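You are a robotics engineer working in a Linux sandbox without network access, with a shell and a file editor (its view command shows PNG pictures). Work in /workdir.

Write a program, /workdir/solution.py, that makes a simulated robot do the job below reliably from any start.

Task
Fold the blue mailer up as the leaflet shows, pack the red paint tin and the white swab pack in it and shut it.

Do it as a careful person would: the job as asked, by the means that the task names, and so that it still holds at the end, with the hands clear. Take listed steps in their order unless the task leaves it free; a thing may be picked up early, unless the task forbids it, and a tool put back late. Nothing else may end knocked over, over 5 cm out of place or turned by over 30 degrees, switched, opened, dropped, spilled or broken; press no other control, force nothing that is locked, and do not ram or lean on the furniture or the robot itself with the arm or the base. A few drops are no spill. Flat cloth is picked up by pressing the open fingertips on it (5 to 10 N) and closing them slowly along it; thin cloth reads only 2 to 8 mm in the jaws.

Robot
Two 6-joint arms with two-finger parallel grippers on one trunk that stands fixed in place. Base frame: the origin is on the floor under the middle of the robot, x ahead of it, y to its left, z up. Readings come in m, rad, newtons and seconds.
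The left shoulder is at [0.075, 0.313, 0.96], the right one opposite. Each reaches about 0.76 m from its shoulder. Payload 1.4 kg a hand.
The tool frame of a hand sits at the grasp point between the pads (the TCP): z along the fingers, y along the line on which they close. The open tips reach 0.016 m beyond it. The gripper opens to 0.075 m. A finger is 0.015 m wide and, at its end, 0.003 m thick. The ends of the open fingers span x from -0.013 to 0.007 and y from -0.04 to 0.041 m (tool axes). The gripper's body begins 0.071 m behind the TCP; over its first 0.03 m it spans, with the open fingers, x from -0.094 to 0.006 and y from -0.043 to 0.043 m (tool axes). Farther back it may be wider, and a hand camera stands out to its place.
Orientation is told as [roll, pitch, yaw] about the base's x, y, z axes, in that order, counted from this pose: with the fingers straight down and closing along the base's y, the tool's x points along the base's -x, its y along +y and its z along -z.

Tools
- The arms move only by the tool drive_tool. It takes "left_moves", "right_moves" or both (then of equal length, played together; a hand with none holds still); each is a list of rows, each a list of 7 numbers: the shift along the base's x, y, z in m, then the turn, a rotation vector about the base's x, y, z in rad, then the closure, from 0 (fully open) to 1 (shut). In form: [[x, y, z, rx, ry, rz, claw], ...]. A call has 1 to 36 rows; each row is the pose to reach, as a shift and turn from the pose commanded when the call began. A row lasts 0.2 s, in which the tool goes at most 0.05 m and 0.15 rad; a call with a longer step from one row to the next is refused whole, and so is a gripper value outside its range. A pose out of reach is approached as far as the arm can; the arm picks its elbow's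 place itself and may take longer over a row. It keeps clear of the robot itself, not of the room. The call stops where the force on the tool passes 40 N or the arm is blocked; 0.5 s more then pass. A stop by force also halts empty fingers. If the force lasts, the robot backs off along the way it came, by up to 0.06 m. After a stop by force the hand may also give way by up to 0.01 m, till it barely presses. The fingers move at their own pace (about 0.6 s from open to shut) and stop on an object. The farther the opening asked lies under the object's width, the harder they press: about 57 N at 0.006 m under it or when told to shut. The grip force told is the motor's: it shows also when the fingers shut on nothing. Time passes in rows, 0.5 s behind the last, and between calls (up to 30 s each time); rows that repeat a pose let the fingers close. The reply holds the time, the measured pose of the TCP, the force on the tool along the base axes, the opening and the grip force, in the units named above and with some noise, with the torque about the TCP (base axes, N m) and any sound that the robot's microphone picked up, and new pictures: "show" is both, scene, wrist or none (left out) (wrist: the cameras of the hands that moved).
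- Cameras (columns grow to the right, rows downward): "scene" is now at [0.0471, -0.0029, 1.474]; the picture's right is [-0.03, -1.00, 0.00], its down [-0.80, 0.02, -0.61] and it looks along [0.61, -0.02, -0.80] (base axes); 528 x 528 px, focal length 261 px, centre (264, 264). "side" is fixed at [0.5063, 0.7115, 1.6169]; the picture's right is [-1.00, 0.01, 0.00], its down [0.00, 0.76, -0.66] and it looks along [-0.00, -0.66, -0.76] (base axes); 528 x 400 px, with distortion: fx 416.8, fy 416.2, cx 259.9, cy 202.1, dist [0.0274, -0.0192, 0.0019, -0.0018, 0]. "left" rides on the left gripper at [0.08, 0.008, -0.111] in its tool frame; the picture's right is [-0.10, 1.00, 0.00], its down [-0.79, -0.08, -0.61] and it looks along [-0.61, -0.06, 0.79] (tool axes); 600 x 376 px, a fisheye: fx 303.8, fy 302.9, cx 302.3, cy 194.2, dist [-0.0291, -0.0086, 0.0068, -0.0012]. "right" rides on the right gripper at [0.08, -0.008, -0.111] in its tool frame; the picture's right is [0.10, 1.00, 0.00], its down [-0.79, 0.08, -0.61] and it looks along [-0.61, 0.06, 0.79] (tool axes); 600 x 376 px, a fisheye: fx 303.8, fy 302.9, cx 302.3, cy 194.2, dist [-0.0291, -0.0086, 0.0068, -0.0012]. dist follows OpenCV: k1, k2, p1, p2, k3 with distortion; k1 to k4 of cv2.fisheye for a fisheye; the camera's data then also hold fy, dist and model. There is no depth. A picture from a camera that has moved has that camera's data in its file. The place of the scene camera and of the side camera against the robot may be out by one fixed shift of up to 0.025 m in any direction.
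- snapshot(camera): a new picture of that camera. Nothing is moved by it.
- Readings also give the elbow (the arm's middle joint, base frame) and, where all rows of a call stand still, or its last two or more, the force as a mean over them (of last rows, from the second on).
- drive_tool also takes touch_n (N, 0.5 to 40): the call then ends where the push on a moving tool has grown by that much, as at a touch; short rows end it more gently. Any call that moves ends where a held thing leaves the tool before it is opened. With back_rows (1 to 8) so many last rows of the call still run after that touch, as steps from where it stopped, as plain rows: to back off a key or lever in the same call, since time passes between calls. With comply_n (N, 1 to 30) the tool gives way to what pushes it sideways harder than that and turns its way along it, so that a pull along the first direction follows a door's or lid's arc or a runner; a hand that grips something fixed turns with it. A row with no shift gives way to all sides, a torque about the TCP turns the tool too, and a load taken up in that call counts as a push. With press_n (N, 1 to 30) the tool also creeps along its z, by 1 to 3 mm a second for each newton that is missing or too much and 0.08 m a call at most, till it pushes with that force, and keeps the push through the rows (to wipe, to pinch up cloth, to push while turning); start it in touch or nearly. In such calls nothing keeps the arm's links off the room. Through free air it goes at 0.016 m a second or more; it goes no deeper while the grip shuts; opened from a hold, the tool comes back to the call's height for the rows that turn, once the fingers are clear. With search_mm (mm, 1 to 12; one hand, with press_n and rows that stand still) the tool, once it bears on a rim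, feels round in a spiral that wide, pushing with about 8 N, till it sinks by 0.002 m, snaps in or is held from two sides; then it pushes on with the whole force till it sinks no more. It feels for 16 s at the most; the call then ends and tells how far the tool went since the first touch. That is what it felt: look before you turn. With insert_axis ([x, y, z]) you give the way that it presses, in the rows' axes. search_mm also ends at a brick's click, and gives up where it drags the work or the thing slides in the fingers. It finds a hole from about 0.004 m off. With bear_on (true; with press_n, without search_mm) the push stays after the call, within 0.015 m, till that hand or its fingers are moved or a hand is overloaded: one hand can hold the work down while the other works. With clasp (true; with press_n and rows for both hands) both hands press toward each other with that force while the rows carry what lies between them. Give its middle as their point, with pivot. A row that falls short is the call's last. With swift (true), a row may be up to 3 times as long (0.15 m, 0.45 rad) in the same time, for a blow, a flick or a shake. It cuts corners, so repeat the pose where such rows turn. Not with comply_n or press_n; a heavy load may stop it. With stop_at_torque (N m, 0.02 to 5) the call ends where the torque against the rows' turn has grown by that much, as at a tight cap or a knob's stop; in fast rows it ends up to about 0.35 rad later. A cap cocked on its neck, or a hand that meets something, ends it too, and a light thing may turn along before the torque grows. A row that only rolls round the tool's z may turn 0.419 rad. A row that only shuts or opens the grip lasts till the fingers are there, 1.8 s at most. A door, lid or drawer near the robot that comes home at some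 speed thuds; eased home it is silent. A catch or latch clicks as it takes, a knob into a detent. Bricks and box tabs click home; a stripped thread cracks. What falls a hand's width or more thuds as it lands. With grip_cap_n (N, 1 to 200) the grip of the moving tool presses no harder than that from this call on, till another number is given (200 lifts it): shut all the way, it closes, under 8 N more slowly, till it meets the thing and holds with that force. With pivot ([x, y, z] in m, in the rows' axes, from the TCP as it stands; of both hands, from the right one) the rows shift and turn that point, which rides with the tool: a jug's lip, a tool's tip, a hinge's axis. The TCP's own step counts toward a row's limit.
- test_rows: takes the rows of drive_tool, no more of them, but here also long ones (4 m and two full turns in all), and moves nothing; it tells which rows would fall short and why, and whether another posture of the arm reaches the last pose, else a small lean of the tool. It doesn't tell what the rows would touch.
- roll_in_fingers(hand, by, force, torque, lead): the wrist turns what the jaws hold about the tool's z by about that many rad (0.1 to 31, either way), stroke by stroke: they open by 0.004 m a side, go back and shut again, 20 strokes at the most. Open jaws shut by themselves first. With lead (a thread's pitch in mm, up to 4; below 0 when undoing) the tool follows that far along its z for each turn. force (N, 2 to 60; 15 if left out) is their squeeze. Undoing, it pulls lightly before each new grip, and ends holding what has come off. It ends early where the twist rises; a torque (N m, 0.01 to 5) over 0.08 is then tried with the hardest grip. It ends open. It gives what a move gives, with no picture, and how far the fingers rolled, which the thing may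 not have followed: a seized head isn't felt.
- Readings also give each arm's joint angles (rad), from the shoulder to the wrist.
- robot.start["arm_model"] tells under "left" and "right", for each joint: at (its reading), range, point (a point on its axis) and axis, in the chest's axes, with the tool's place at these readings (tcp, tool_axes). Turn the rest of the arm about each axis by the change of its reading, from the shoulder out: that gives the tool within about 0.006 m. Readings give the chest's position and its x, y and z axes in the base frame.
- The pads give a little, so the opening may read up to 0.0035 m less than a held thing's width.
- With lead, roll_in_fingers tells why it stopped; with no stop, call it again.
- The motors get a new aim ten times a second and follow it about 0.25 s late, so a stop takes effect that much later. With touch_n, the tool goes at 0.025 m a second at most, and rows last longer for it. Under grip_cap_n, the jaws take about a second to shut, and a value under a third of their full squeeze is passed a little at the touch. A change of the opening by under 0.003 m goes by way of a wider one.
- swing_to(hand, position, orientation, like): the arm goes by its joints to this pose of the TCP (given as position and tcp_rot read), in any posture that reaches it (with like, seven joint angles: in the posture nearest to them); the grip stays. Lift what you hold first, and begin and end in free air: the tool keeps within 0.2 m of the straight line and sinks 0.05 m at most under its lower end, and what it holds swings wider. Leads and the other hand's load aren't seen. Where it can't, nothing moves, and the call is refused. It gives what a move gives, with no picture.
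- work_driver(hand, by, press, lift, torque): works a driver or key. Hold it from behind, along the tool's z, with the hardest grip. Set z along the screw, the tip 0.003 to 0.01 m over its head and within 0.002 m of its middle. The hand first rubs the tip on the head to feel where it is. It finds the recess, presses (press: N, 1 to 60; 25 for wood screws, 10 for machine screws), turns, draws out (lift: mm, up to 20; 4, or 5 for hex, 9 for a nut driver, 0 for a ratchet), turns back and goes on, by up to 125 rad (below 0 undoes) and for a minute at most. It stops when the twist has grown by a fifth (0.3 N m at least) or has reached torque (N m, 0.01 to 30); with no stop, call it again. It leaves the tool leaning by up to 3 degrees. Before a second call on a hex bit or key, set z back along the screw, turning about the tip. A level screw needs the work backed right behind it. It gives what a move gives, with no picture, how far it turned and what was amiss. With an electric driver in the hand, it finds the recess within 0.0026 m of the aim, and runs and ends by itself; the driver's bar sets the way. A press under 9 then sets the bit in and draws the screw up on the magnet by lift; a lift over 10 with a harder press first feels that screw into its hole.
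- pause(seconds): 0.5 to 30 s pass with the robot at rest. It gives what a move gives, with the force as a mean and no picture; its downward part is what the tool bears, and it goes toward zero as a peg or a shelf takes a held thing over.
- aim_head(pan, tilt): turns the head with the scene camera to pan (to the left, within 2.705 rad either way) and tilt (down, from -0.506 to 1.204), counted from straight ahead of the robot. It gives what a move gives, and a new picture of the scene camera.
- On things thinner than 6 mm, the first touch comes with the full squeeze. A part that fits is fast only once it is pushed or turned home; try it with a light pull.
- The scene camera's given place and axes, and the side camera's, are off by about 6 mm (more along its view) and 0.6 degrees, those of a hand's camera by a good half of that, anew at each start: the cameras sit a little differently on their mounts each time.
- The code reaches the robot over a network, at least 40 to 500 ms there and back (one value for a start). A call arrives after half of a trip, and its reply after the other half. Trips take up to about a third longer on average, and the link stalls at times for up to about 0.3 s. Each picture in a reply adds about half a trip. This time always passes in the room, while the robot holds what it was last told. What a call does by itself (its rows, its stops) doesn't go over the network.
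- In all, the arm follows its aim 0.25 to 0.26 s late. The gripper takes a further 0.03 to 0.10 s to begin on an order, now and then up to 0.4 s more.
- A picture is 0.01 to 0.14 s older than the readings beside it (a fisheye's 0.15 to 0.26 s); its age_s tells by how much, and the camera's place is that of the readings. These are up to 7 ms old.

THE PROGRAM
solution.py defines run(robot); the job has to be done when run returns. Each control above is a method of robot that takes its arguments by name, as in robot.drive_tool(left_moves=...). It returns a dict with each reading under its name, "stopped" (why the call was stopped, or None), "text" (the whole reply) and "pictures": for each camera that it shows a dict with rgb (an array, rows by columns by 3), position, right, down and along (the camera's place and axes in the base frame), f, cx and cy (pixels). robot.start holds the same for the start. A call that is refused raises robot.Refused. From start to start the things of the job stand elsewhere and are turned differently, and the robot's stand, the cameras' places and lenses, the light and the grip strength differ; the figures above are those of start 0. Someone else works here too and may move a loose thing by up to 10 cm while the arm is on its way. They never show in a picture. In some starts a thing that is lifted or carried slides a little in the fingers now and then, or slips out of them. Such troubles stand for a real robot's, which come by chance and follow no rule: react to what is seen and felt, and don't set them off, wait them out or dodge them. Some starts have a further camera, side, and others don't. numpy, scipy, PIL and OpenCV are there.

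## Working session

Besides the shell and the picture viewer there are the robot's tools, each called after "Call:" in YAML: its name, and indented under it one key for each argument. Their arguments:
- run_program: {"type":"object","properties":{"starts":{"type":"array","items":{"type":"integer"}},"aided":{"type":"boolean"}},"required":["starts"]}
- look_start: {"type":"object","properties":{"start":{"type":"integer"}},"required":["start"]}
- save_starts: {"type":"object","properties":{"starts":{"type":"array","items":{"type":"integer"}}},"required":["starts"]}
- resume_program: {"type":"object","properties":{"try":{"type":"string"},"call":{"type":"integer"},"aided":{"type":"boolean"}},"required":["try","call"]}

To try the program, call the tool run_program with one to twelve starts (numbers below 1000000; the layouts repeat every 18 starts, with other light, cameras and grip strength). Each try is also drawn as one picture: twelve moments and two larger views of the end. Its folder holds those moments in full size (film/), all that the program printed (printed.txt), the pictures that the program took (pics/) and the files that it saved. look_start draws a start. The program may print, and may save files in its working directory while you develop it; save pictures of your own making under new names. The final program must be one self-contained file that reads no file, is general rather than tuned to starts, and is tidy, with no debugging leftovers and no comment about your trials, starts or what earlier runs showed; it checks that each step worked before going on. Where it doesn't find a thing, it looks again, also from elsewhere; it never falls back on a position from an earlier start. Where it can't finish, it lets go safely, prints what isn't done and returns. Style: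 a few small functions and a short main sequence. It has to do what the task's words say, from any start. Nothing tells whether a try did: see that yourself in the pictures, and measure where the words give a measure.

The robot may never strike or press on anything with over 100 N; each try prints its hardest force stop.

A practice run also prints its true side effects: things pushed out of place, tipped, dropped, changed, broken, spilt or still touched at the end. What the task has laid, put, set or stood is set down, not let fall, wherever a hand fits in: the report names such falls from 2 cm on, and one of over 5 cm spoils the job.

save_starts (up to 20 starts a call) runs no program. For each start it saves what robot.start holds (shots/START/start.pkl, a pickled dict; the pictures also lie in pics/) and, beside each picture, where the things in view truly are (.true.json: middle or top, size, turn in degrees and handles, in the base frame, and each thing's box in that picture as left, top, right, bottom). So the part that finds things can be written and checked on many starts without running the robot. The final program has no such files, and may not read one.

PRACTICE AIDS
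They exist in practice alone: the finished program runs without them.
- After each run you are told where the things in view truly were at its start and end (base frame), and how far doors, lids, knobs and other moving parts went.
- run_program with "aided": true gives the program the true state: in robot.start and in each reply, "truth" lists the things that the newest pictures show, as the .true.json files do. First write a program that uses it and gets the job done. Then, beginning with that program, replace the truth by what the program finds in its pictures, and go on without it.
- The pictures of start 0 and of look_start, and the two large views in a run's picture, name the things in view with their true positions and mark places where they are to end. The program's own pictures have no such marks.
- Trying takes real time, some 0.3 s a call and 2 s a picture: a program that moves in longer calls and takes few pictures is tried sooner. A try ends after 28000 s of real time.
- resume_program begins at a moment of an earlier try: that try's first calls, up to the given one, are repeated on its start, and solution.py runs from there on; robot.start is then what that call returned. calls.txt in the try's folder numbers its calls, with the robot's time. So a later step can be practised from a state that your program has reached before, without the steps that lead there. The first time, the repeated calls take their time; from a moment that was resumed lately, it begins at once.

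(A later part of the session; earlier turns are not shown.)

```bash
cd /workdir; sed -n 330,570p dev/steps.py
```

```text
    def bearing(place):
        return np.arctan2(97 - abs(place[0]), place[2] - 67)

    tops, top, push = np.arange(-10, 121, 10), 0, 4
    bearings = [bearing(pose(angle, 0).place) for angle in tops]
    for _ in range(12):
        work(worker, name, [pose(min(top + 20, 100), push).but(force=pose(top + 8, push).force)], speed=6)
        track(worker)
        last, top = top, np.interp(bearing(worker.tip(name, worker.arms[name].at)), bearings, tops)
        worker.p('TOP', round(top), push)
        if top > 90 or top > 80 and top < last + 7:
            worker.snap('scene')
            return
        push = min(8, push + 1.2) if top < last + 7 else max(4, push - 1.2)
    worker.snap('scene')
    if not worker.dry: raise Mishap('the side wall does not turn over')


def turn_over_propped(worker, name):
    """Stand the first side wall up and turn its inner half level. Until that half lies over the ears, the back wall
    springs open, so the hand's other finger holds it upright by the lid's wing."""
    work(worker, name, raise_path()[:4], speed=12)
    work(worker, name, [propping(*row, 1) for row in (
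        (74, 0, 200, 20, 30, 5, -50, 50), (74, 0, 190, 43, 58, -9, -58, OPEN), (86, 0, 186, 43, 62, -9, -58, OPEN),
        (85, 0, 200, 15, 72, 0, -58, OPEN))] + [turning(0, 2, 2)], speed=(12, 12, 8))
    track(worker)
    worker.snap('scene')
    turn_top(worker, name, turning)
    work(worker, name, [propping(*row, 66, 4.5) for row in (
        (91, 94, 187, 14, 50, 28, -50), (91, 97, 189, 10, 25, 28, -35), (91, 100, 192, 0, 0, 28, -15))], speed=9)
    track(worker)
    worker.snap('scene')


def turn_over(worker, name):
    """Stand the second side wall up and turn its inner half level."""
    work(worker, name, raise_path()[:-1] + [side_way(88, 0, -30, 1.5, -10, 66, pitch=30)], speed=12)
    track(worker)
    worker.snap('scene')
    turn_top(worker, name, leaning)
    work(worker, name, [leaning(100, 4)], speed=6)


def seat(w, gap, push=0):
    """The right hand lying along its side wall with a finger on either side, the edge of its body at height w."""
    return Way((min(94.5, 99.5 - gap / 2), -26, w), tool(0, 50, 0), gap, (0, 0, -push), (6, 0, -62.5))


def bear_on_side(worker, name, push):
    """Squeeze the rolled side wall flat, which brings its tabs over their slots, and bear down on it.
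    If they do not click, the jaws ease meanwhile, because their pads hold the inner half back."""
    arm, clicks = worker.arms[name], worker.clicks
    level = np.clip(worker.tip(name, seat(0, 0).at)[2], 66, 73)
    work(worker, name, [seat(level + 3, arm.gap), seat(level + 3, 0)], 91, speed=4, hold=3)
    tight = arm.width - 0.2
    if tight < 11:
        work(worker, name, [seat(level + 3, tight + 4.5)], 91, hold=1)
        work(worker, name, [seat(level + 3, tight)], 91, hold=2)
        work(worker, name, [seat(level, tight, push)], 91, hold=8)
        worker.snap('scene')
        if worker.clicks < clicks + 2:
            push += np.clip(32 - worker.reply[name + '_contact_force'][2], -4, 4)
            work(worker, name, [seat(level, tight, push).but(gap=15)], 91, hold=4)
    worker.snap('scene')
    work(worker, name, [seat(level, 22, 3)], speed=4, hold=1)


def lock_side(worker, name):
    """Roll the inner half of the side wall down between the fingers and press it until both its tabs click."""
    clicks = worker.clicks
    work(worker, name, [die(58, 56, 56, -10, (0, 0, -3)), die(62, 46, 44, -3, (2, 0, -2))], speed=6)
    work(worker, name, [die(68, 32, 34, 0, (2, 0, -1)), die(73, 28, 29, 0, (1, 0, 0)), seat(71, 28), seat(68, 28, 3)], speed=6)
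    track(worker)
    worker.snap('scene')
    for push in (21, 23, 21, 24, 22):
        with contextlib.suppress(Mishap):
            bear_on_side(worker, name, push)
        if worker.dry: worker.clicks += 2
        if worker.clicks >= clicks + 2:
            for crease, angle in (('outer', 90), ('top', 88), ('inner', 91), ('front ear', 90), ('back ear', 90)):
                worker.belief.expect(f'{name} {crease}', angle, 0.05)
            worker.belief.expect('back', 86, 4)
            break
    clear = seat(75, 30)
    work(worker, name, [clear, clear.moved(0, -15, 70, hand=tool(0, 30, 0)), ASIDE], speed=(8, 20, 30), hold=1)


def locked(worker, name):
    return worker.belief.angles()[name + ' inner'] > 80


def open_wing(worker, name):
    """Push a wing of the lid back, out of the hands' way, if it stands forward. Returns whether it was back already."""
    angle = review(worker, name, shift=1, yaw=1, expected={name + ' wing': 35}, spread=24)[name + ' wing']
    if worker.dry and (name == 'left' or worker.__dict__.setdefault('opened', 0)): angle = 10; worker.belief.expect(name + ' wing', 10, 3)
    if worker.dry and name == 'right': worker.opened = 1
    if angle < 13:
        return True
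    first = max(45, angle + 20)
    path = [against('right wing', 129, 190, {'back': 83, 'right wing': angle}, tool(60, 30, -35), face=-1)
            for angle in (first, first / 2, 0, -30)]
    aside = path[0].moved(60, -40, 0)
    go(worker, name, [aside, path[0].moved(0, -15, 0), *path], speed=(30, 20, 10), hold=1)
    worker.snap('scene')
    go(worker, name, [path[2], path[1].moved(20, -15, 0), ASIDE], speed=(10, 20, 30), hold=1)
    return False


def lower_wing(worker):
    """Push a wing that stands too steep to be a ramp back down."""
    steep = worker.belief.angles()['right wing'] + 25
    path = [against('right wing', 128, 195, {'right wing': angle}, tool(0, 20, tilt), face=-1)
            for angle, tilt in ((steep, -25), (45, -25), (20, -25), (1, -25))]
    go(worker, 'right', [path[0].moved(0, 0, 45), *path, path[-1].but(force=(0, 0, -3)), path[-1].moved(40, 0, 45)], speed=(30, 15, 10), hold=1)
    worker.snap('scene')


def lift_lid(worker):
    """With a fingertip under the raised wing and then under the lid, bend the back wall up."""
    first = Way((150, 190, 3), tool(0, 20, -55), at=(6, -3, 16))
    worker.move(speed=(30, 10, 4), left=press((-38, -8), tool(-90, np.interp(worker.place[0], (285, 330), (6, 10)), 5), 20))
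    if worker.belief.angles()['right wing'] > 36:
        lower_wing(worker)
    worker.move(speed=(30, 10, 4), right=[first.moved(6, 0, 40), first.moved(2, 0, 7), first])
    worker.move(speed=6, right=[first.moved(-40, 0, 0), first.moved(-78, 0, 1, force=(-2, 0, 1))])
    worker.move(speed=12, right=lid_path(range(20, 91, 10)))
    worker.snap('scene')
    worker.move(speed=15, right=unloaded(lid_path(range(80, 20, -10))))
    worker.move(left=unpress(worker, 'left'))


def overbend_back_wall(worker, from_aside):
    """Carry the lid on until the ears bear on the side panels, so that the back wall stays as steep as it can."""
    worker.move(speed=(30, 30, 10, 4), left=press((-152, 20 + max(0, 300 - distance(worker))), tool(0, 0, 38), 22))
    if from_aside:
        low = unloaded(lid_path([20]))[0]
        worker.move(speed=(30, 15), right=[low.moved(130, 10, 10), low])
    worker.move(speed=12, right=lid_path([*range(40, 141, 10), 146]))
    worker.snap('scene')
    path = unloaded(lid_path(range(130, 40, -10)))
    worker.move(speed=15, right=path)
    worker.move(right=[path[-1].moved(120, 10, 20), ASIDE], left=unpress(worker, 'left') + sided('left', [ASIDE]), hold=1)


def shove(worker, room):
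    """Push the mailer away from the robot by the foot of its back wall."""
    foot = against('back', 0, 73, {'back': worker.belief.angles()['back']}, tool(-90, 20, 20), face=-1)
    near, far = foot.moved(0, -14, 0), foot.moved(0, room, 0)
    worker.move(speed=(30, 15, 6, 15), left=[near.moved(-20, -10, 80), near, far, near, near.moved(-40, -10, 90)])
    worker.move(left=sided('left', [ASIDE]), hold=1)
    worker.belief.mean[Belief.POSE[0]] += room
    review(worker, *HANDS, shift=8, yaw=4)


def topple(worker, name):
    """The other hand lays the lid back, so that the base rears up and this one can get at the front wall."""
    other = OTHER[name]
    worker.move(speed=(30, 15, 12), **{other: sided(name, topple_path()), name: sided(name, [Way((215, -40, 190), tool(70, 20, -25), OPEN)])})
    worker.move(**{other: unpress(worker, other) + sided(other, [Way((220, 110, 150), tool(60, 20, -20))])}, hold=1)


def stand_front_wall(worker, name):
    """Take the front wall of the toppled mailer and lay the base down under it."""
    belief = worker.belief
    base = belief.angles()['base']
    hand = grasp_front(max(base, 58), 0).hand
    above, astride = (grasp_front(base, 0, OPEN, depth).but(hand=hand) for depth in (-30, 22))
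    go(worker, name, [above, astride], speed=(30, 15))
    go(worker, name, [astride.but(gap=0)], hold=2)
    if not pinches(worker, name):
        go(worker, name, [astride, above])
        raise Mishap('the front wall is not in the fingers')
    room = max(0, 300 - distance(worker))
    go(worker, name, [grasp_front(tipped, front, press=2).moved(0, room * np.interp(front, (37, 75), (0, 1)), 0) for tipped, front in (
        (base - 8, 18), (base - 17, 37), (base - 26, 54), (20, 75), (10, 90), (0, 105), (0, 88))], speed=12)
    belief.mean[Belief.POSE[0]] += room
    belief.expect('base', 0, 0.05)
    belief.expect('front', 88, 3)
    anchor(worker, name)


def straighten_back_wall(worker, name):
    """Push the back wall, which the folding has opened, upright again by the lid's flat wing."""
    path = [nudge(slope) for slope in (60, 75, 85, 95)]
    go(worker, name, unloaded([path[0].moved(90, 0, 30), path[0].moved(50, 10, 15)]) + path, speed=(30, 20, 20, 12))
    worker.snap('scene')
    go(worker, name, unloaded([path[1], path[0].moved(110, 0, 30)]), speed=(12, 20))


def prebend_side(worker, name):
    """With a fingertip under the side wall: bend it up once, so that it stays raised, and come back under it."""
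    path = raise_path()
    low = path[0].moved(40, 0, 0)
    work(worker, name, path, speed=12)
    work(worker, name, unloaded(path[-2::-1] + [low, low.moved(0, 20, 70)]), speed=15)
    worker.belief.expect(name + ' outer', 41, 5)
    straighten_back_wall(worker, name)
    go(worker, name, unloaded([low.moved(0, 20, 70), UNDER.moved(35, -5, 5), UNDER.moved(0, 0, 2)]), speed=(30, 20, 12))


def anchor(worker, name):
    """Note how the front wall sits in the hand that pinches it."""
    rot, shift = panel_frames(worker.belief.angles())['front']
    hand = worker.belief.frame()[1].T @ worker.arms[name].pose()[1]
    worker.holder, worker.pinch = name, Way((worker.tip(name) - shift) @ rot, rot.T @ hand)


def holding(worker, base=0, front=86, force=(0, 0, -7)):
    """Path point at which the holding hand keeps the base and the front wall at these angles."""
    rot, shift = panel_frames({'base': base, 'front': front})['front']
    return Way(rot @ worker.pinch.place + shift, rot @ worker.pinch.hand, 0, force)


def track(worker):
    """The mailer has gone along with the hand that holds it."""
    if not pinches(worker, worker.holder):
        raise Mishap('the mailer has slipped out of the fingers')
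    belief, pinch, (place, hand) = worker.belief, worker.pinch, worker.arms[worker.holder].pose()
    wall = hand @ pinch.hand.T
    across = wall[:, 0] @ belief.frame()[1]
    belief.mean[Belief.POSE[3]] += np.degrees(np.arctan2(across[1], across[0]))
    origin, frame = belief.frame()
    foot = np.array([pinch.place[0], -59, 0])
    belief.mean[Belief.POSE[:2]] += (place + hand @ TIP + wall @ (foot - pinch.place) - origin - frame @ foot)[:2]
    belief.loosen(1.5, 1)


def carry(worker):
    """Slide the held mailer to its work place, square to the robot."""
    worker.belief.mean[Belief.POSE[[0, 1, 3]]] = *worker.place, -90
    worker.move(speed=12, **{worker.holder: [holding(worker, force=(0, 0, 0))] * 2 + [holding(worker)]})
    track(worker)


def work(worker, name, path, front=86, **options):
    """One hand follows a path, while the other holds the front wall at this angle against the push."""
    path = sided(name, path)
    braced = [holding(worker, 0, front, -way.force * [0.7, 0.7, 0] - 7 * UP) for way in path]
    worker.move(**{name: path, worker.holder: braced}, **options)
```

```bash
cd /workdir; for s in 33 18 29 6 12 17 19 22 25 26 34; do echo "#### $s"; grep -v '^t=' runs/082_start$s/out.txt | awk '/== shut/{f=1} f' | grep -E 'WEDGE|MISHAP|AGAIN|TROUBLE|== ' | cut -c1-110; done
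```

```text
#### 33
== shut
WEDGE 38 41 [ 5.4 -1.8 -5.3] [  2.4 -10.    0. ]
WEDGE 46 43 [ 4.1  5.4 -0.2] [  6.2 -11.3  -3.7]
WEDGE 54 47 [3.2 8.6 4.9] [ 9.1 -7.5 -3.8]
WEDGE 61 55 [2.2 6.6 5.2] [11.3 -1.5 -0.4]
WEDGE 67 65 [1.1 2.3 1.4] [12.9  3.1  3.2]
WEDGE 71 69 [-0.4  0.7  1.6] [13.6  4.7  4.2]
#### 18
== shut
WEDGE 38 44 [ 4.2 -7.2 -5.9] [ 2.7 -8.8 -1.6]
WEDGE 46 46 [ 3.5  6.5 -6.2] [  5.6 -13.9  -5.7]
WEDGE 54 44 [ 1.1 15.2  5. ] [  8.1  -9.3 -10.1]
WEDGE 61 49 [-2.1 13.4 10. ] [ 8.8  1.3 -6.6]
WEDGE 67 60 [-4.3  5.6  7.5] [ 7.4 10.6  0.4]
WEDGE 71 67 [-5.   1.9  4.7] [ 4.4 14.6  5.6]
WEDGE 71 68 [-4.2  1.6  3.6] [ 0.8 15.9  8.9]
WEDGE 71 70 [-3.2  0.3  0.5] [-2.1 17.  11.5]
AGAIN the lid is not shut
WEDGE 38 45 [ 4.5 -8.1 -7.6] [  2.3 -11.6  -9.8]
WEDGE 46 48 [ 4.9 -3.5 -2. ] [  5.5 -17.2 -15.1]
MISHAP a hand was stopped
WEDGE 38 45 [  2.8 -10.4  -4.7] [  5.4 -12.7  -9. ]
WEDGE 46 53 [ 1.4 -7.6 -7.4] [  7.3 -20.  -12.2]
WEDGE 54 56 [-1.5 -2.7 -2. ] [  8.3 -22.  -17.4]
WEDGE 61 37 [-8.2 24.8 22.5] [  7.2 -22.  -18.8]
WEDGE 67 48 [-4.9 18.8 19.4] [ 1.5 -4.7 -3. ]
WEDGE 71 53 [-3.7 13.  22. ] [-1.9  8.5 10.6]
WEDGE 71 56 [-4.5  9.3 19.4] [-4.5 17.6 22. ]
WEDGE 71 60 [-3.4  3.  16.7] [-7.7 22.  22. ]
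MISHAP the tuck flap does not go in
WEDGE 38 38 [ 2.2  1.4 -2. ] [ 3.4  3.4 -4.2]
WEDGE 46 43 [0.6 2.3 3.7] [ 4.9  4.3 -5.6]
WEDGE 54 50 [-1.6  2.2  5.9] [ 5.3  5.9 -3. ]
WEDGE 61 56 [-1.2  2.1  6.4] [4.2 7.5 1.1]
WEDGE 67 59 [-0.6  2.7 11.8] [3.4 8.9 5.6]
WEDGE 71 59 [-2.   5.2 16.3] [ 3.  10.8 13.8]
WEDGE 71 60 [-1.3  4.3 14.9] [ 1.5 14.4 22. ]
WEDGE 71 60 [-1.8  3.6 15.2] [ 0.6 17.5 22. ]
MISHAP the tuck flap does not go in
TROUBLE the lid is not shut
#### 29
== shut
WEDGE 38 42 [ 5.4 -5.4 -4.3] [ 2.8 -9.  -2.7]
WEDGE 46 46 [ 4.5  2.3 -2.7] [  6.6 -12.9  -5.8]
WEDGE 54 44 [ 1.8 12.8  6.6] [  9.7 -11.3  -7.7]
WEDGE 61 51 [-0.8 10.9  9.2] [11.  -2.3 -3. ]
WEDGE 67 62 [-3.1  5.1  5.5] [10.4  5.3  3.4]
WEDGE 71 69 [-2.9  1.9  1.5] [8.2 8.9 7.2]
#### 6
== shut
WEDGE 38 45 [ 5.4 -8.7 -6.2] [  3.  -11.2  -4.1]
WEDGE 46 46 [ 5.4  1.5 -3. ] [  6.8 -17.3  -8.4]
WEDGE 54 45 [ 0.7 12.4  5.3] [ 10.6 -16.3 -10.5]
WEDGE 61 49 [-2.8 14.5 10.2] [11.1 -7.6 -6.8]
WEDGE 67 58 [-5.8  7.6 10. ] [9.1 2.5 0.3]
WEDGE 71 67 [-6.1  2.8  4.6] [5.1 7.8 7.4]
WEDGE 71 68 [-5.5  1.5  3.2] [ 0.8  9.8 10.6]
#### 12
== shut
WEDGE 38 44 [ 6.6 -6.1 -5.9] [  3.4 -12.9  -3.9]
WEDGE 46 47 [ 6.7 -0.3 -2.1] [  8.  -17.1  -8. ]
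WEDGE 54 49 [1.5 8.1 1.4] [ 12.7 -17.3  -9.5]
WEDGE 61 52 [-2.  12.8  6.7] [ 13.8 -11.7  -8.5]
WEDGE 67 58 [-3.6 10.7  7.3] [12.4 -2.7 -3.8]
WEDGE 71 66 [-5.3  4.6  5.6] [9.8 4.7 1.3]
WEDGE 71 68 [-5.7  1.7  3.4] [6.1 7.9 5.2]
WEDGE 71 71 [-3.3 -0.4  0.1] [2.1 9.1 7.6]
#### 17
== shut
WEDGE 38 44 [ 5.1 -7.5 -6. ] [  2.7 -12.4  -3.2]
WEDGE 46 49 [ 5.1 -1.7 -4. ] [  6.3 -17.7  -7.4]
WEDGE 54 46 [ 1.2 11.7  3.7] [  9.8 -18.9 -10.1]
WEDGE 61 48 [-0.9 16.8  9.7] [ 10.7 -10.7  -7.6]
WEDGE 67 58 [-4.6  9.2  9.6] [10.1  1.1 -0.8]
WEDGE 71 67 [-5.2  2.6  4. ] [6.8 7.5 6. ]
WEDGE 71 69 [-4.7  1.   1.6] [3.2 9.3 8.8]
#### 19
== shut
WEDGE 38 45 [ 5.5 -7.9 -6.3] [  3.4 -10.7  -3. ]
WEDGE 46 48 [ 6.  -0.2 -4.5] [  7.2 -16.2  -7.4]
WEDGE 54 50 [3.3 7.7 0.7] [ 11.4 -16.4 -10.5]
WEDGE 61 50 [-0.  12.1  9.2] [ 13.8 -11.  -10.1]
WEDGE 67 58 [-1.4  9.6  8.5] [13.7 -2.5 -3.6]
WEDGE 71 66 [-4.1  4.8  5.6] [12.8  4.2  2.3]
WEDGE 71 68 [-4.   2.4  2.8] [9.9 7.6 6.2]
#### 22
== shut
WEDGE 38 43 [ 4.6 -6.1 -5. ] [ 2.4 -8.9 -3.9]
WEDGE 46 46 [ 4.3  1.3 -1.9] [  5.6 -13.1  -7.4]
WEDGE 54 44 [ 1.  12.5  7.4] [  8.6 -12.2  -8.7]
WEDGE 61 52 [ 0.7 10.6  7.5] [ 9.3 -3.5 -3.5]
WEDGE 67 63 [-2.7  4.   4.1] [9.8 3.9 1.7]
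WEDGE 71 69 [-2.7  1.3  1.7] [7.9 6.7 4.6]
#### 25
== shut
WEDGE 38 43 [ 4.9 -6.  -5.3] [ 3.2 -7.7 -1.1]
WEDGE 46 43 [ 4.3  5.8 -0.9] [  6.6 -11.9  -4.9]
WEDGE 54 44 [ 2.5 12.1  7. ] [ 9.6 -7.9 -5.5]
WEDGE 61 53 [1.3 9.4 6.7] [11.4  0.6 -0.6]
WEDGE 67 63 [-3.   3.2  4.3] [12.3  7.2  4.1]
WEDGE 71 68 [-3.5  1.3  2.9] [10.2  9.4  7.1]
#### 26
== shut
WEDGE 38 41 [ 5.5 -2.6 -3.8] [ 3.3 -8.6 -0.6]
WEDGE 46 46 [ 5.1  3.3 -3.2] [  7.2 -10.5  -3.3]
WEDGE 54 45 [ 1.5 13.2  4.7] [10.7 -8.2 -5.6]
WEDGE 61 50 [-1.  12.9  9.8] [11.8  1.  -2.2]
WEDGE 67 59 [-2.7  7.2  7.8] [11.1 10.1  4.6]
WEDGE 71 68 [-3.7  1.3  2.8] [ 9.2 15.1 10. ]
AGAIN the lid is not shut
WEDGE 38 35 [ 2.3  5.  -0.7] [ 3.4  7.2 -2.4]
WEDGE 46 43 [1.3 1.8 3.4] [ 5.  10.7 -2.9]
WEDGE 54 50 [0.6 1.6 5.5] [ 6.  12.  -0.5]
WEDGE 61 55 [-1.5  3.   7.7] [ 6.4 13.1  3.4]
WEDGE 67 59 [-0.2  1.6 11.4] [ 5.4 15.2  8.8]
WEDGE 71 61 [ 1.   0.8 14.7] [ 5.2 16.3 16.8]
WEDGE 71 64 [ 1.2  0.6 10.4] [ 6.  16.9 22. ]
WEDGE 71 64 [ 0.4  0.3 10.4] [ 6.8 17.3 22. ]
MISHAP the tuck flap does not go in
WEDGE 38 37 [ 1.8  3.4 -2.7] [ 3.8  3.3 -2.4]
WEDGE 46 43 [0.1 1.8 3.4] [ 5.   5.7 -4.3]
WEDGE 54 50 [0.4 1.4 4.8] [ 5.1  6.9 -1.9]
WEDGE 61 59 [-0.6  0.5  2.5] [5.3 7.9 1.5]
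WEDGE 67 62 [-1.1  1.1  7.3] [4.9 8.3 3.2]
WEDGE 71 63 [ 0.8  1.2 10.9] [4.1 9.1 8.3]
WEDGE 71 65 [0.3 0.6 8.6] [ 4.6  9.9 16. ]
WEDGE 71 67 [0.1 0.6 5.8] [ 4.9 10.4 22. ]
MISHAP the tuck flap does not go in
WEDGE 38 37 [ 2.8  2.1 -0.6] [ 2.7  3.4 -3.1]
WEDGE 46 44 [0.5 2.1 2.1] [ 4.7  4.8 -3.6]
WEDGE 54 50 [-0.5  1.6  5. ] [ 5.   6.3 -2.1]
WEDGE 61 59 [-0.   0.2  2. ] [4.7 7.4 1.4]
WEDGE 67 64 [-0.9 -0.5  3.8] [4.7 7.6 2.8]
WEDGE 71 64 [-0.7  2.   9.3] [4.  7.3 5.4]
WEDGE 71 65 [-0.2  1.8  7.5] [ 3.5  8.7 11.9]
WEDGE 71 66 [-0.8  1.7  6.7] [ 3.3  9.9 17.2]
MISHAP the tuck flap does not go in
TROUBLE the lid is not shut
#### 34
== shut
WEDGE 38 48 [  6.2 -10.6  -9.5] [  4.1 -11.1  -4.2]
WEDGE 46 51 [ 6.3 -4.  -7.2] [  8.5 -18.5 -10.8]
WEDGE 54 53 [ 4.8  1.9 -1.1] [ 12.9 -21.4 -15.9]
WEDGE 61 54 [0.7 9.4 4.3] [ 16.2 -20.1 -16.6]
WEDGE 67 60 [-1.1  8.7  5.6] [ 16.7 -13.5 -13.6]
WEDGE 71 65 [-4.2  5.3  6.3] [16.  -7.4 -9.7]
WEDGE 71 66 [-4.2  4.   5. ] [13.  -3.7 -5.3]
WEDGE 71 67 [-4.2  2.8  3.7] [10.1 -0.9 -1.9]
MISHAP the tuck flap does not go in
WEDGE 38 47 [  4.8 -10.9  -7.8] [  3.3 -12.5  -6.6]
WEDGE 46 50 [ 5.2 -4.5 -4.4] [  6.7 -20.1 -12.1]
WEDGE 54 54 [-0.8  0.8 -1.2] [ 10.3 -22.  -15.1]
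WEDGE 61 62 [-1.1  2.1 -2.8] [  9.7 -21.4 -16. ]
WEDGE 67 66 [-1.6  4.  -1. ] [  9.  -19.9 -17.9]
WEDGE 71 68 [-2.1  4.7  1.6] [  7.9 -17.1 -18.6]
```

```bash
cd /workdir; cat dev/mon.py; cat dev/devx.py; python3 dev/mon.py 082_start6 3 1.0 list | tail -5; tail -40 runs/082_start6/out.txt | cut -c1-220
```

```text
#!/usr/bin/env python3
# usage: mon.py RUN cols scale names...   (names: prefix of pics, or 'all', or cam name, or a:b index slice with cam)
import sys,glob,os
from PIL import Image, ImageDraw
run=sys.argv[1]
run=sorted(glob.glob('/workdir/runs/*'))[-1] if run=='last' else glob.glob(f'/workdir/runs/{run}*')[0]
cols=int(sys.argv[2]); sc=float(sys.argv[3]); fs=[]
allf=[f for f in sorted(glob.glob(run+'/pics/*.png')) if not os.path.basename(f).startswith('000')]
for a in sys.argv[4:]:
    if a=='list': print(' '.join(os.path.basename(f)[:-4] for f in allf)); sys.exit()
    if '@' in a:
        cam,sl=a.split('@'); L=[f for f in allf if cam in os.path.basename(f)]; fs+=eval(f'L[{sl}]') if ':' in sl else [L[int(i)] for i in sl.split(',')]
    else: fs+=[f for f in allf if a=='all' or a in os.path.basename(f)]
ims=[]
for f in fs:
    im=Image.open(f).convert('RGB'); n=os.path.basename(f)[:-4]
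    if 'left' in n or 'right' in n: im=im.rotate(180).crop((60,0,540,376))
    elif 'scene' in n: im=im.crop((124,130,404,350)).resize((480,376),Image.LANCZOS)
    else: im=im.crop((120,90,440,340)).resize((480,376),Image.LANCZOS)
    im=im.resize((int(480*sc),int(376*sc)),Image.LANCZOS); ImageDraw.Draw(im).text((3,3),n,fill=(255,0,0)); ims.append(im)
w,h=ims[0].size; W=Image.new('RGB',(w*min(cols,len(ims)),h*((len(ims)+cols-1)//cols)))
for i,im in enumerate(ims): W.paste(im,(w*(i%cols),h*(i//cols)))
W.save('/workdir/pics/a.png')


# ---------------------------------------------------------------- dev hooks
import pickle, time
cv2.setNumThreads(1); T0 = time.time()
np.set_printoptions(precision=1, suppress=True, linewidth=200)
_Worker = Worker
class Worker(_Worker):
    def __init__(s, robot):
        s.out = open('out.txt', 'w'); s.states = {}; s.pics = []; s.t = robot.start['time']; s.dry = 'DRY' in globals(); s.tr = {}; s.misses = {}; s.clicks = 0; s.cams = ['scene', 'left', 'right'] + ['side'] * ('side' in robot.start['pictures'])
        if 'STATE' in globals():
            s.robot = robot; d = pickle.loads(STATE[min(STATE, key=lambda k: abs(k - s.t))]); s.arms = {}; s.belief = Belief(); n = len(d['B'][0]); s.belief.mean[:n], s.belief.cov[:n, :n] = d['B']
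            for h in HANDS: s.arms[h] = Arm.__new__(Arm); s.arms[h].__dict__.update(d[h])
            s.place, s.placed, s.reply = (380, 0), True, robot.start; s.__dict__.update(d.get('extra', {}))
            if hasattr(s, 'pinch_'): s.pinch = Way(**s.pinch_)
        else: _Worker.__init__(s, robot)
        s.truth(robot.start)
        if not hasattr(s, 'holder'): s.holder = None
        if s.dry:
          for t in DRY_TRUTH: s.tr.setdefault(t['name'], t)
          SPOTS.update({k: (np.array(s.tr[n]['centre']) * 1000, s.tr[n]['yaw']) for k, n in (('tin', 'red paint tin'), ('swab pack', 'white swab pack'))})
    def p(s, *a): print(*a, file=s.out, flush=True)
    def truth(s, r):
        t = r.get('truth') or []
        s.seen = {x['name']: x for x in (t['things'] if isinstance(t, dict) else t)}; s.tr.update(s.seen)
    def save(s):
        if s.dry: return
        ex = {k: v for k, v in s.__dict__.items() if k in ('memo','holder','place','placed','variant','loose')}
        if getattr(s, 'pinch', None): ex['pinch_'] = vars(s.pinch)
        s.states[round(s.t, 1)] = pickle.dumps(dict(B=(s.belief.mean, s.belief.cov), extra=ex, **{h: s.arms[h].__dict__ for h in HANDS}))
        if not s.__dict__.get('sf'): s.sf = open('states.pkl', 'wb')
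        pickle.dump({round(s.t, 1): s.states.pop(round(s.t, 1))}, s.sf); s.sf.flush()
    def note_miss(s, name, miss):
        if miss > 1: s.misses[name] = max(s.misses.get(name, 0), miss)
    def send(s, rows, options):
        try: done = _Worker.send(s, rows, options); err = None
        except Trouble as e: err = e
        r = s.reply; s.t = r['time']; fr = s.frame()[1]
        f = lambda v: ','.join('%.0f' % x for x in v).replace('-0', '0'); line = f't={s.t:.1f}/{time.time() - T0:.0f}'
        for h in rows[0]:
            w = s.here(h); a = s.arms[h]; held = h == getattr(s, 'holder', None) and len(rows[0]) > 1
            line += f" {h[0].upper()}" + ('' if held else f" {f(s.tip(h, w.at))}") + f" e {f(s.tip(h, w.at) - w.place)}" + ('' if held else f" F {f(-np.array(r[h + '_contact_force']) @ fr)} w{a.width:.1f}") + (' MISS %.0f' % s.misses.pop(h) if h in s.misses else '')
        s.p(line)
        extra = [l[:230] for l in r['text'].split('\n') if l and not l.startswith(('left_', 'right_', 'time', 'chest', 'head', 'stops so far', 'left joints', 'right joints', 'stopped in'))]
        if extra or r['stopped']: s.p('   >>', (r['stopped'] or '')[:200], extra)
        s.save()
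        if err: raise err
        if time.time() > globals().get('GUARD', 1e12): raise Trouble('wall clock')
        return done
    def picture(s, name):
        if s.dry: return None
        r = s.robot.snapshot(camera=name); s.truth(r); s.last_pic = p = Picture(name, r['pictures'][name], s.arms.get(name))
        s.pics.append(p); s.allseen.update(s.seen); return p
    allseen = {}; oldT = {}
    def note_fit(s, support, agreement): s.fits.append('%s%.2f' % (str(support).replace(' ', ''), agreement))
    def angles_true(s):
        d = {n[12:].replace(' wall', '').replace(' lid wing', ' wing').replace(' flap', ''): t['now'] for n, t in s.allseen.items() if 'now' in t}
        if 'blue mailer' in s.allseen: d['base'] = s.allseen['blue mailer'].get('tilt', 0)
        return d
    def look(s, *cams, **kw):
        if s.dry: s.pictures = []; return True
        s.allseen = {}; s.pics = []; s.fits = []; before = (s.belief.mean.copy(), s.belief.cov.copy())
        sup = _Worker.look(s, *cams, **kw); m = s.allseen.get('blue mailer', {}); T = s.angles_true(); A = s.belief.angles()
        s.p('LOOK %.0f' % s.t, ''.join(c[0] for c in cams), *s.fits, s.belief.mean[Belief.POSE[[0, 1, 3]]].round(), 'T', *[round(x * 1000) for x in m.get('centre', [])[:2]], m.get('yaw'), ' '.join(f"{''.join(x[0] for x in k.split()) if ' ' in k else k}={A[k]:.0f}/{T[k]:.0f}" for k in CREASES if k in T and (abs(A[k] - T[k]) > 4 or abs(T[k] - s.oldT.get(k, 0)) > 2))); s.oldT.update(T)
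        s.n = getattr(s, 'n', 0) + 1
        pickle.dump(dict(before=before, after=s.belief.mean, T=T, m=m, kw=kw, pics=[(p.name, p.data, dict(p.arm.__dict__) if p.arm else None) for p in s.pics]), open(f'look{s.t:06.1f}_{s.n}.pkl', 'wb'))
        s.save(); return sup
    def snap(s, *cams):
        if s.dry: return
        s.allseen = {}
        for c in [c if c in s.cams else 'scene' for c in cams]: s.truth(s.robot.snapshot(camera=c)); s.allseen.update(s.seen)
        m = s.allseen.get('blue mailer', {})
        T = s.angles_true(); old = s.oldT; new = {k: v for k, v in sorted(T.items()) if abs(v - old.get(k, 0)) > 2}; old.update(new)
        s.p('SNAP %.0f' % s.t, *[round(x * 1000) for x in m.get('centre', [])[:2]], m.get('yaw'), ' '.join(f"{''.join(x[0] for x in k.split()) if ' ' in k else k}={v:.0f}" for k, v in new.items()))
_find_blank = find_blank
def find_blank(w):
    if w.dry:
        m = w.tr['blue mailer']; w.belief.mean[Belief.POSE] = m['centre'][0] * 1000, m['centre'][1] * 1000, 740, m['yaw']; return True
    ok = _find_blank(w); m = w.tr.get('blue mailer', {}); w.p('FIND', ok, w.belief.mean[Belief.POSE], m.get('centre'), m.get('yaw')); return ok

if 'DRY' in globals(): Belief.fit_mount = lambda *a: None
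HINT = {}
def hint(way, **angles):
    HINT[tuple(np.round(np.abs(way.place), 3))] = {k.replace('_', ' '): v for k, v in angles.items()}; return way

if 'DRY' in globals():
    SPOTS = {}
    def find_item(worker, picture, item, height=0):
        o, f = worker.frame(); p, yaw = SPOTS[item]; q = (p - o) @ f
        return q[0], q[1], yaw - np.degrees(np.arctan2(f[1, 0], f[0, 0]))

FIRST, LAST = int(globals().get('FIRST', 0)), int(globals().get('LAST', 99))
001_scene 004_left 006_right 009_left 010_right 013_left 014_right 016_left 017_right 018_scene 021_left 033_scene 037_right 049_left 050_right 051_scene 058_left 059_right 060_scene 073_left 074_right 075_scene 088_left 089_right 090_scene 102_left 104_right 105_scene 111_scene 113_right 114_scene 120_left 121_right 122_scene 126_right 127_scene 133_left 134_right 135_scene 139_scene 143_scene 149_scene 154_left 155_right 156_scene 159_left 160_right 161_scene 168_right 169_scene 172_scene 175_scene 177_right 178_scene 184_left 185_scene 189_scene 192_scene 194_left 195_scene 197_left 198_scene 206_scene 211_scene 216_scene 218_scene 221_scene 226_scene 227_scene 230_left 231_scene 236_right 237_scene 239_right 240_scene 242_scene 244_right 245_scene 247_scene 249_right 250_scene 256_scene 261_scene 265_scene 270_scene 272_scene 275_right 276_scene 277_right 278_scene 283_left 284_right 285_scene 287_scene 290_left 292_left 297_right 298_scene 303_left 304_scene 306_left 307_right 308_scene 309_scene 310_scene 312_scene 315_right 320_left 321_scene 326_right 327_scene 329_left 330_right 331_scene 332_scene 335_right 336_scene 340_right 342_right 344_right 346_right 347_scene 349_right 350_scene 355_left 356_scene 360_left 362_left 364_left 366_left 367_scene 369_left 370_scene 374_left 375_scene 381_side 384_left 385_scene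 389_side 390_right 392_side 393_right 395_side 396_right 398_side 399_right 401_side 402_right 404_side 405_right 407_side 408_right 410_side 411_right 413_side 414_right 417_side 418_right 421_left 422_right 423_scene 424_side
t=693.3/1450 R 204,1,110 e -1,1,1 F 1,0,-1 w0.0
t=697.3/1458 L -60,-21,140 e -5,0,-9 F 0,-1,-4 w2.1
SNAP 697 387 1 -90.0 lid=56 rw=10 tuck=15
t=700.6/1466 L -59,25,174 e -4,-2,-3 F 0,0,1 w2.0
t=705.4/1471 L -208,1,109 e -3,1,-1 F 0,2,0 w0.0 MISS 2
LOOK 705 ls [74,316]0.92 [74,318]0.92 [386.  -2. -91.] T 392 -2 -91.0 lid=24/27 tuck=50/46 rw=87/10
== shut
t=713.0/1481 L -3,69,47 e -3,2,-2 F 0,-8,2 w0.0 MISS 2
t=716.7/1487 R 0,-16,185 e -1,0,0 F 4,-5,-1 w59.6
t=720.5/1493 L -2,67,50 e -2,0,0 F 0,-4,0 w0.0 R 4,0,132 e 4,-16,-6 F 3,1,-5 w38.1
SNAP 720 390 -2 -90.0 lid=52 tuck=94
t=722.5/1498 L -2,67,50 e -2,0,0 F 1,-3,0 w0.0 R 5,0,127 e 8,-20,-10 F 2,3,-5 w37.9
SNAP 722 390 -2 -90.0 lid=54 tuck=104
WEDGE 38 45 [ 5.4 -8.7 -6.2] [  3.  -11.2  -4.1]
t=724.8/1504 L -2,67,49 e -2,0,0 F 1,-4,0 w0.0 R 5,2,122 e 12,-16,-11 F 1,2,-3 w37.8
SNAP 725 390 -2 -90.0 lid=58 tuck=117
WEDGE 46 46 [ 5.4  1.5 -3. ] [  6.8 -17.3  -8.4]
t=727.0/1510 L -2,68,49 e -2,1,0 F -1,-4,0 w0.0 R 1,5,122 e 11,-4,-5 F 0,1,-2 w37.9
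SNAP 727 390 -1 -90.0 lid=54 tuck=128
WEDGE 54 45 [ 0.7 12.4  5.3] [ 10.6 -16.3 -10.5]
t=729.5/1516 L -2,68,49 e -2,1,0 F 1,-4,-1 w0.0 R -3,2,118 e 8,7,3 F -2,0,-3 w38.1
SNAP 730 390 -1 -91.0 lid=57 tuck=134
WEDGE 61 49 [-2.8 14.5 10.2] [11.1 -7.6 -6.8]
t=732.2/1522 L -2,64,50 e -2,-3,0 F 0,5,-1 w0.0 R -6,-9,110 e 3,10,10 F 0,-1,-3 w38.1
SNAP 732 387 1 -92.0 back=86 lid=64
WEDGE 67 58 [-5.8  7.6 10. ] [9.1 2.5 0.3]
t=734.4/1529 L -2,64,51 e -2,-3,1 F 0,-3,1 w0.0 R -6,-16,100 e -1,11,12 F 1,-1,-5 w38.4
SNAP 734 385 1 -93.0 lid=73 tuck=130
WEDGE 71 67 [-6.1  2.8  4.6] [5.1 7.8 7.4]
t=736.4/1534 L -2,63,50 e -2,-4,1 F 0,-2,0 w0.0 R -6,-18,98 e -5,11,14 F 0,-1,-4 w38.2
SNAP 736 385 1 -93.0 
WEDGE 71 68 [-5.5  1.5  3.2] [ 0.8  9.8 10.6]
t=740.6/1543 L 0,67,52 e 0,0,2 F -1,-3,1 w0.0 R -4,-29,90 e -5,0,2 F -1,2,-2 w39.6
SNAP 741 381 0 -93.0 lid=81 rw=-18 tuck=92
t=743.8/1550 L 0,67,52 e 0,0,2 F 1,-2,0 w0.0 R -4,-39,68 e -4,-8,3 F 1,2,-7 w20.4
SNAP 744 384 -1 -93.0 lid=95 rw=-52 tuck=83
t=750.0/1559 R 206,-2,192 e 1,-2,2 F 0,-2,0 w0.0
t=754.8/1563 L -207,2,110 e -2,2,0 F 0,-2,0 w0.0 MISS 2
LOOK 755 lrs [93,102,283]0.96 [377.  -1. -93.] T 384 -1 -93.0 lid=92/74 tuck=80/93 rw=87/-8
SNAP 755 384 -1 -93.0 
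```

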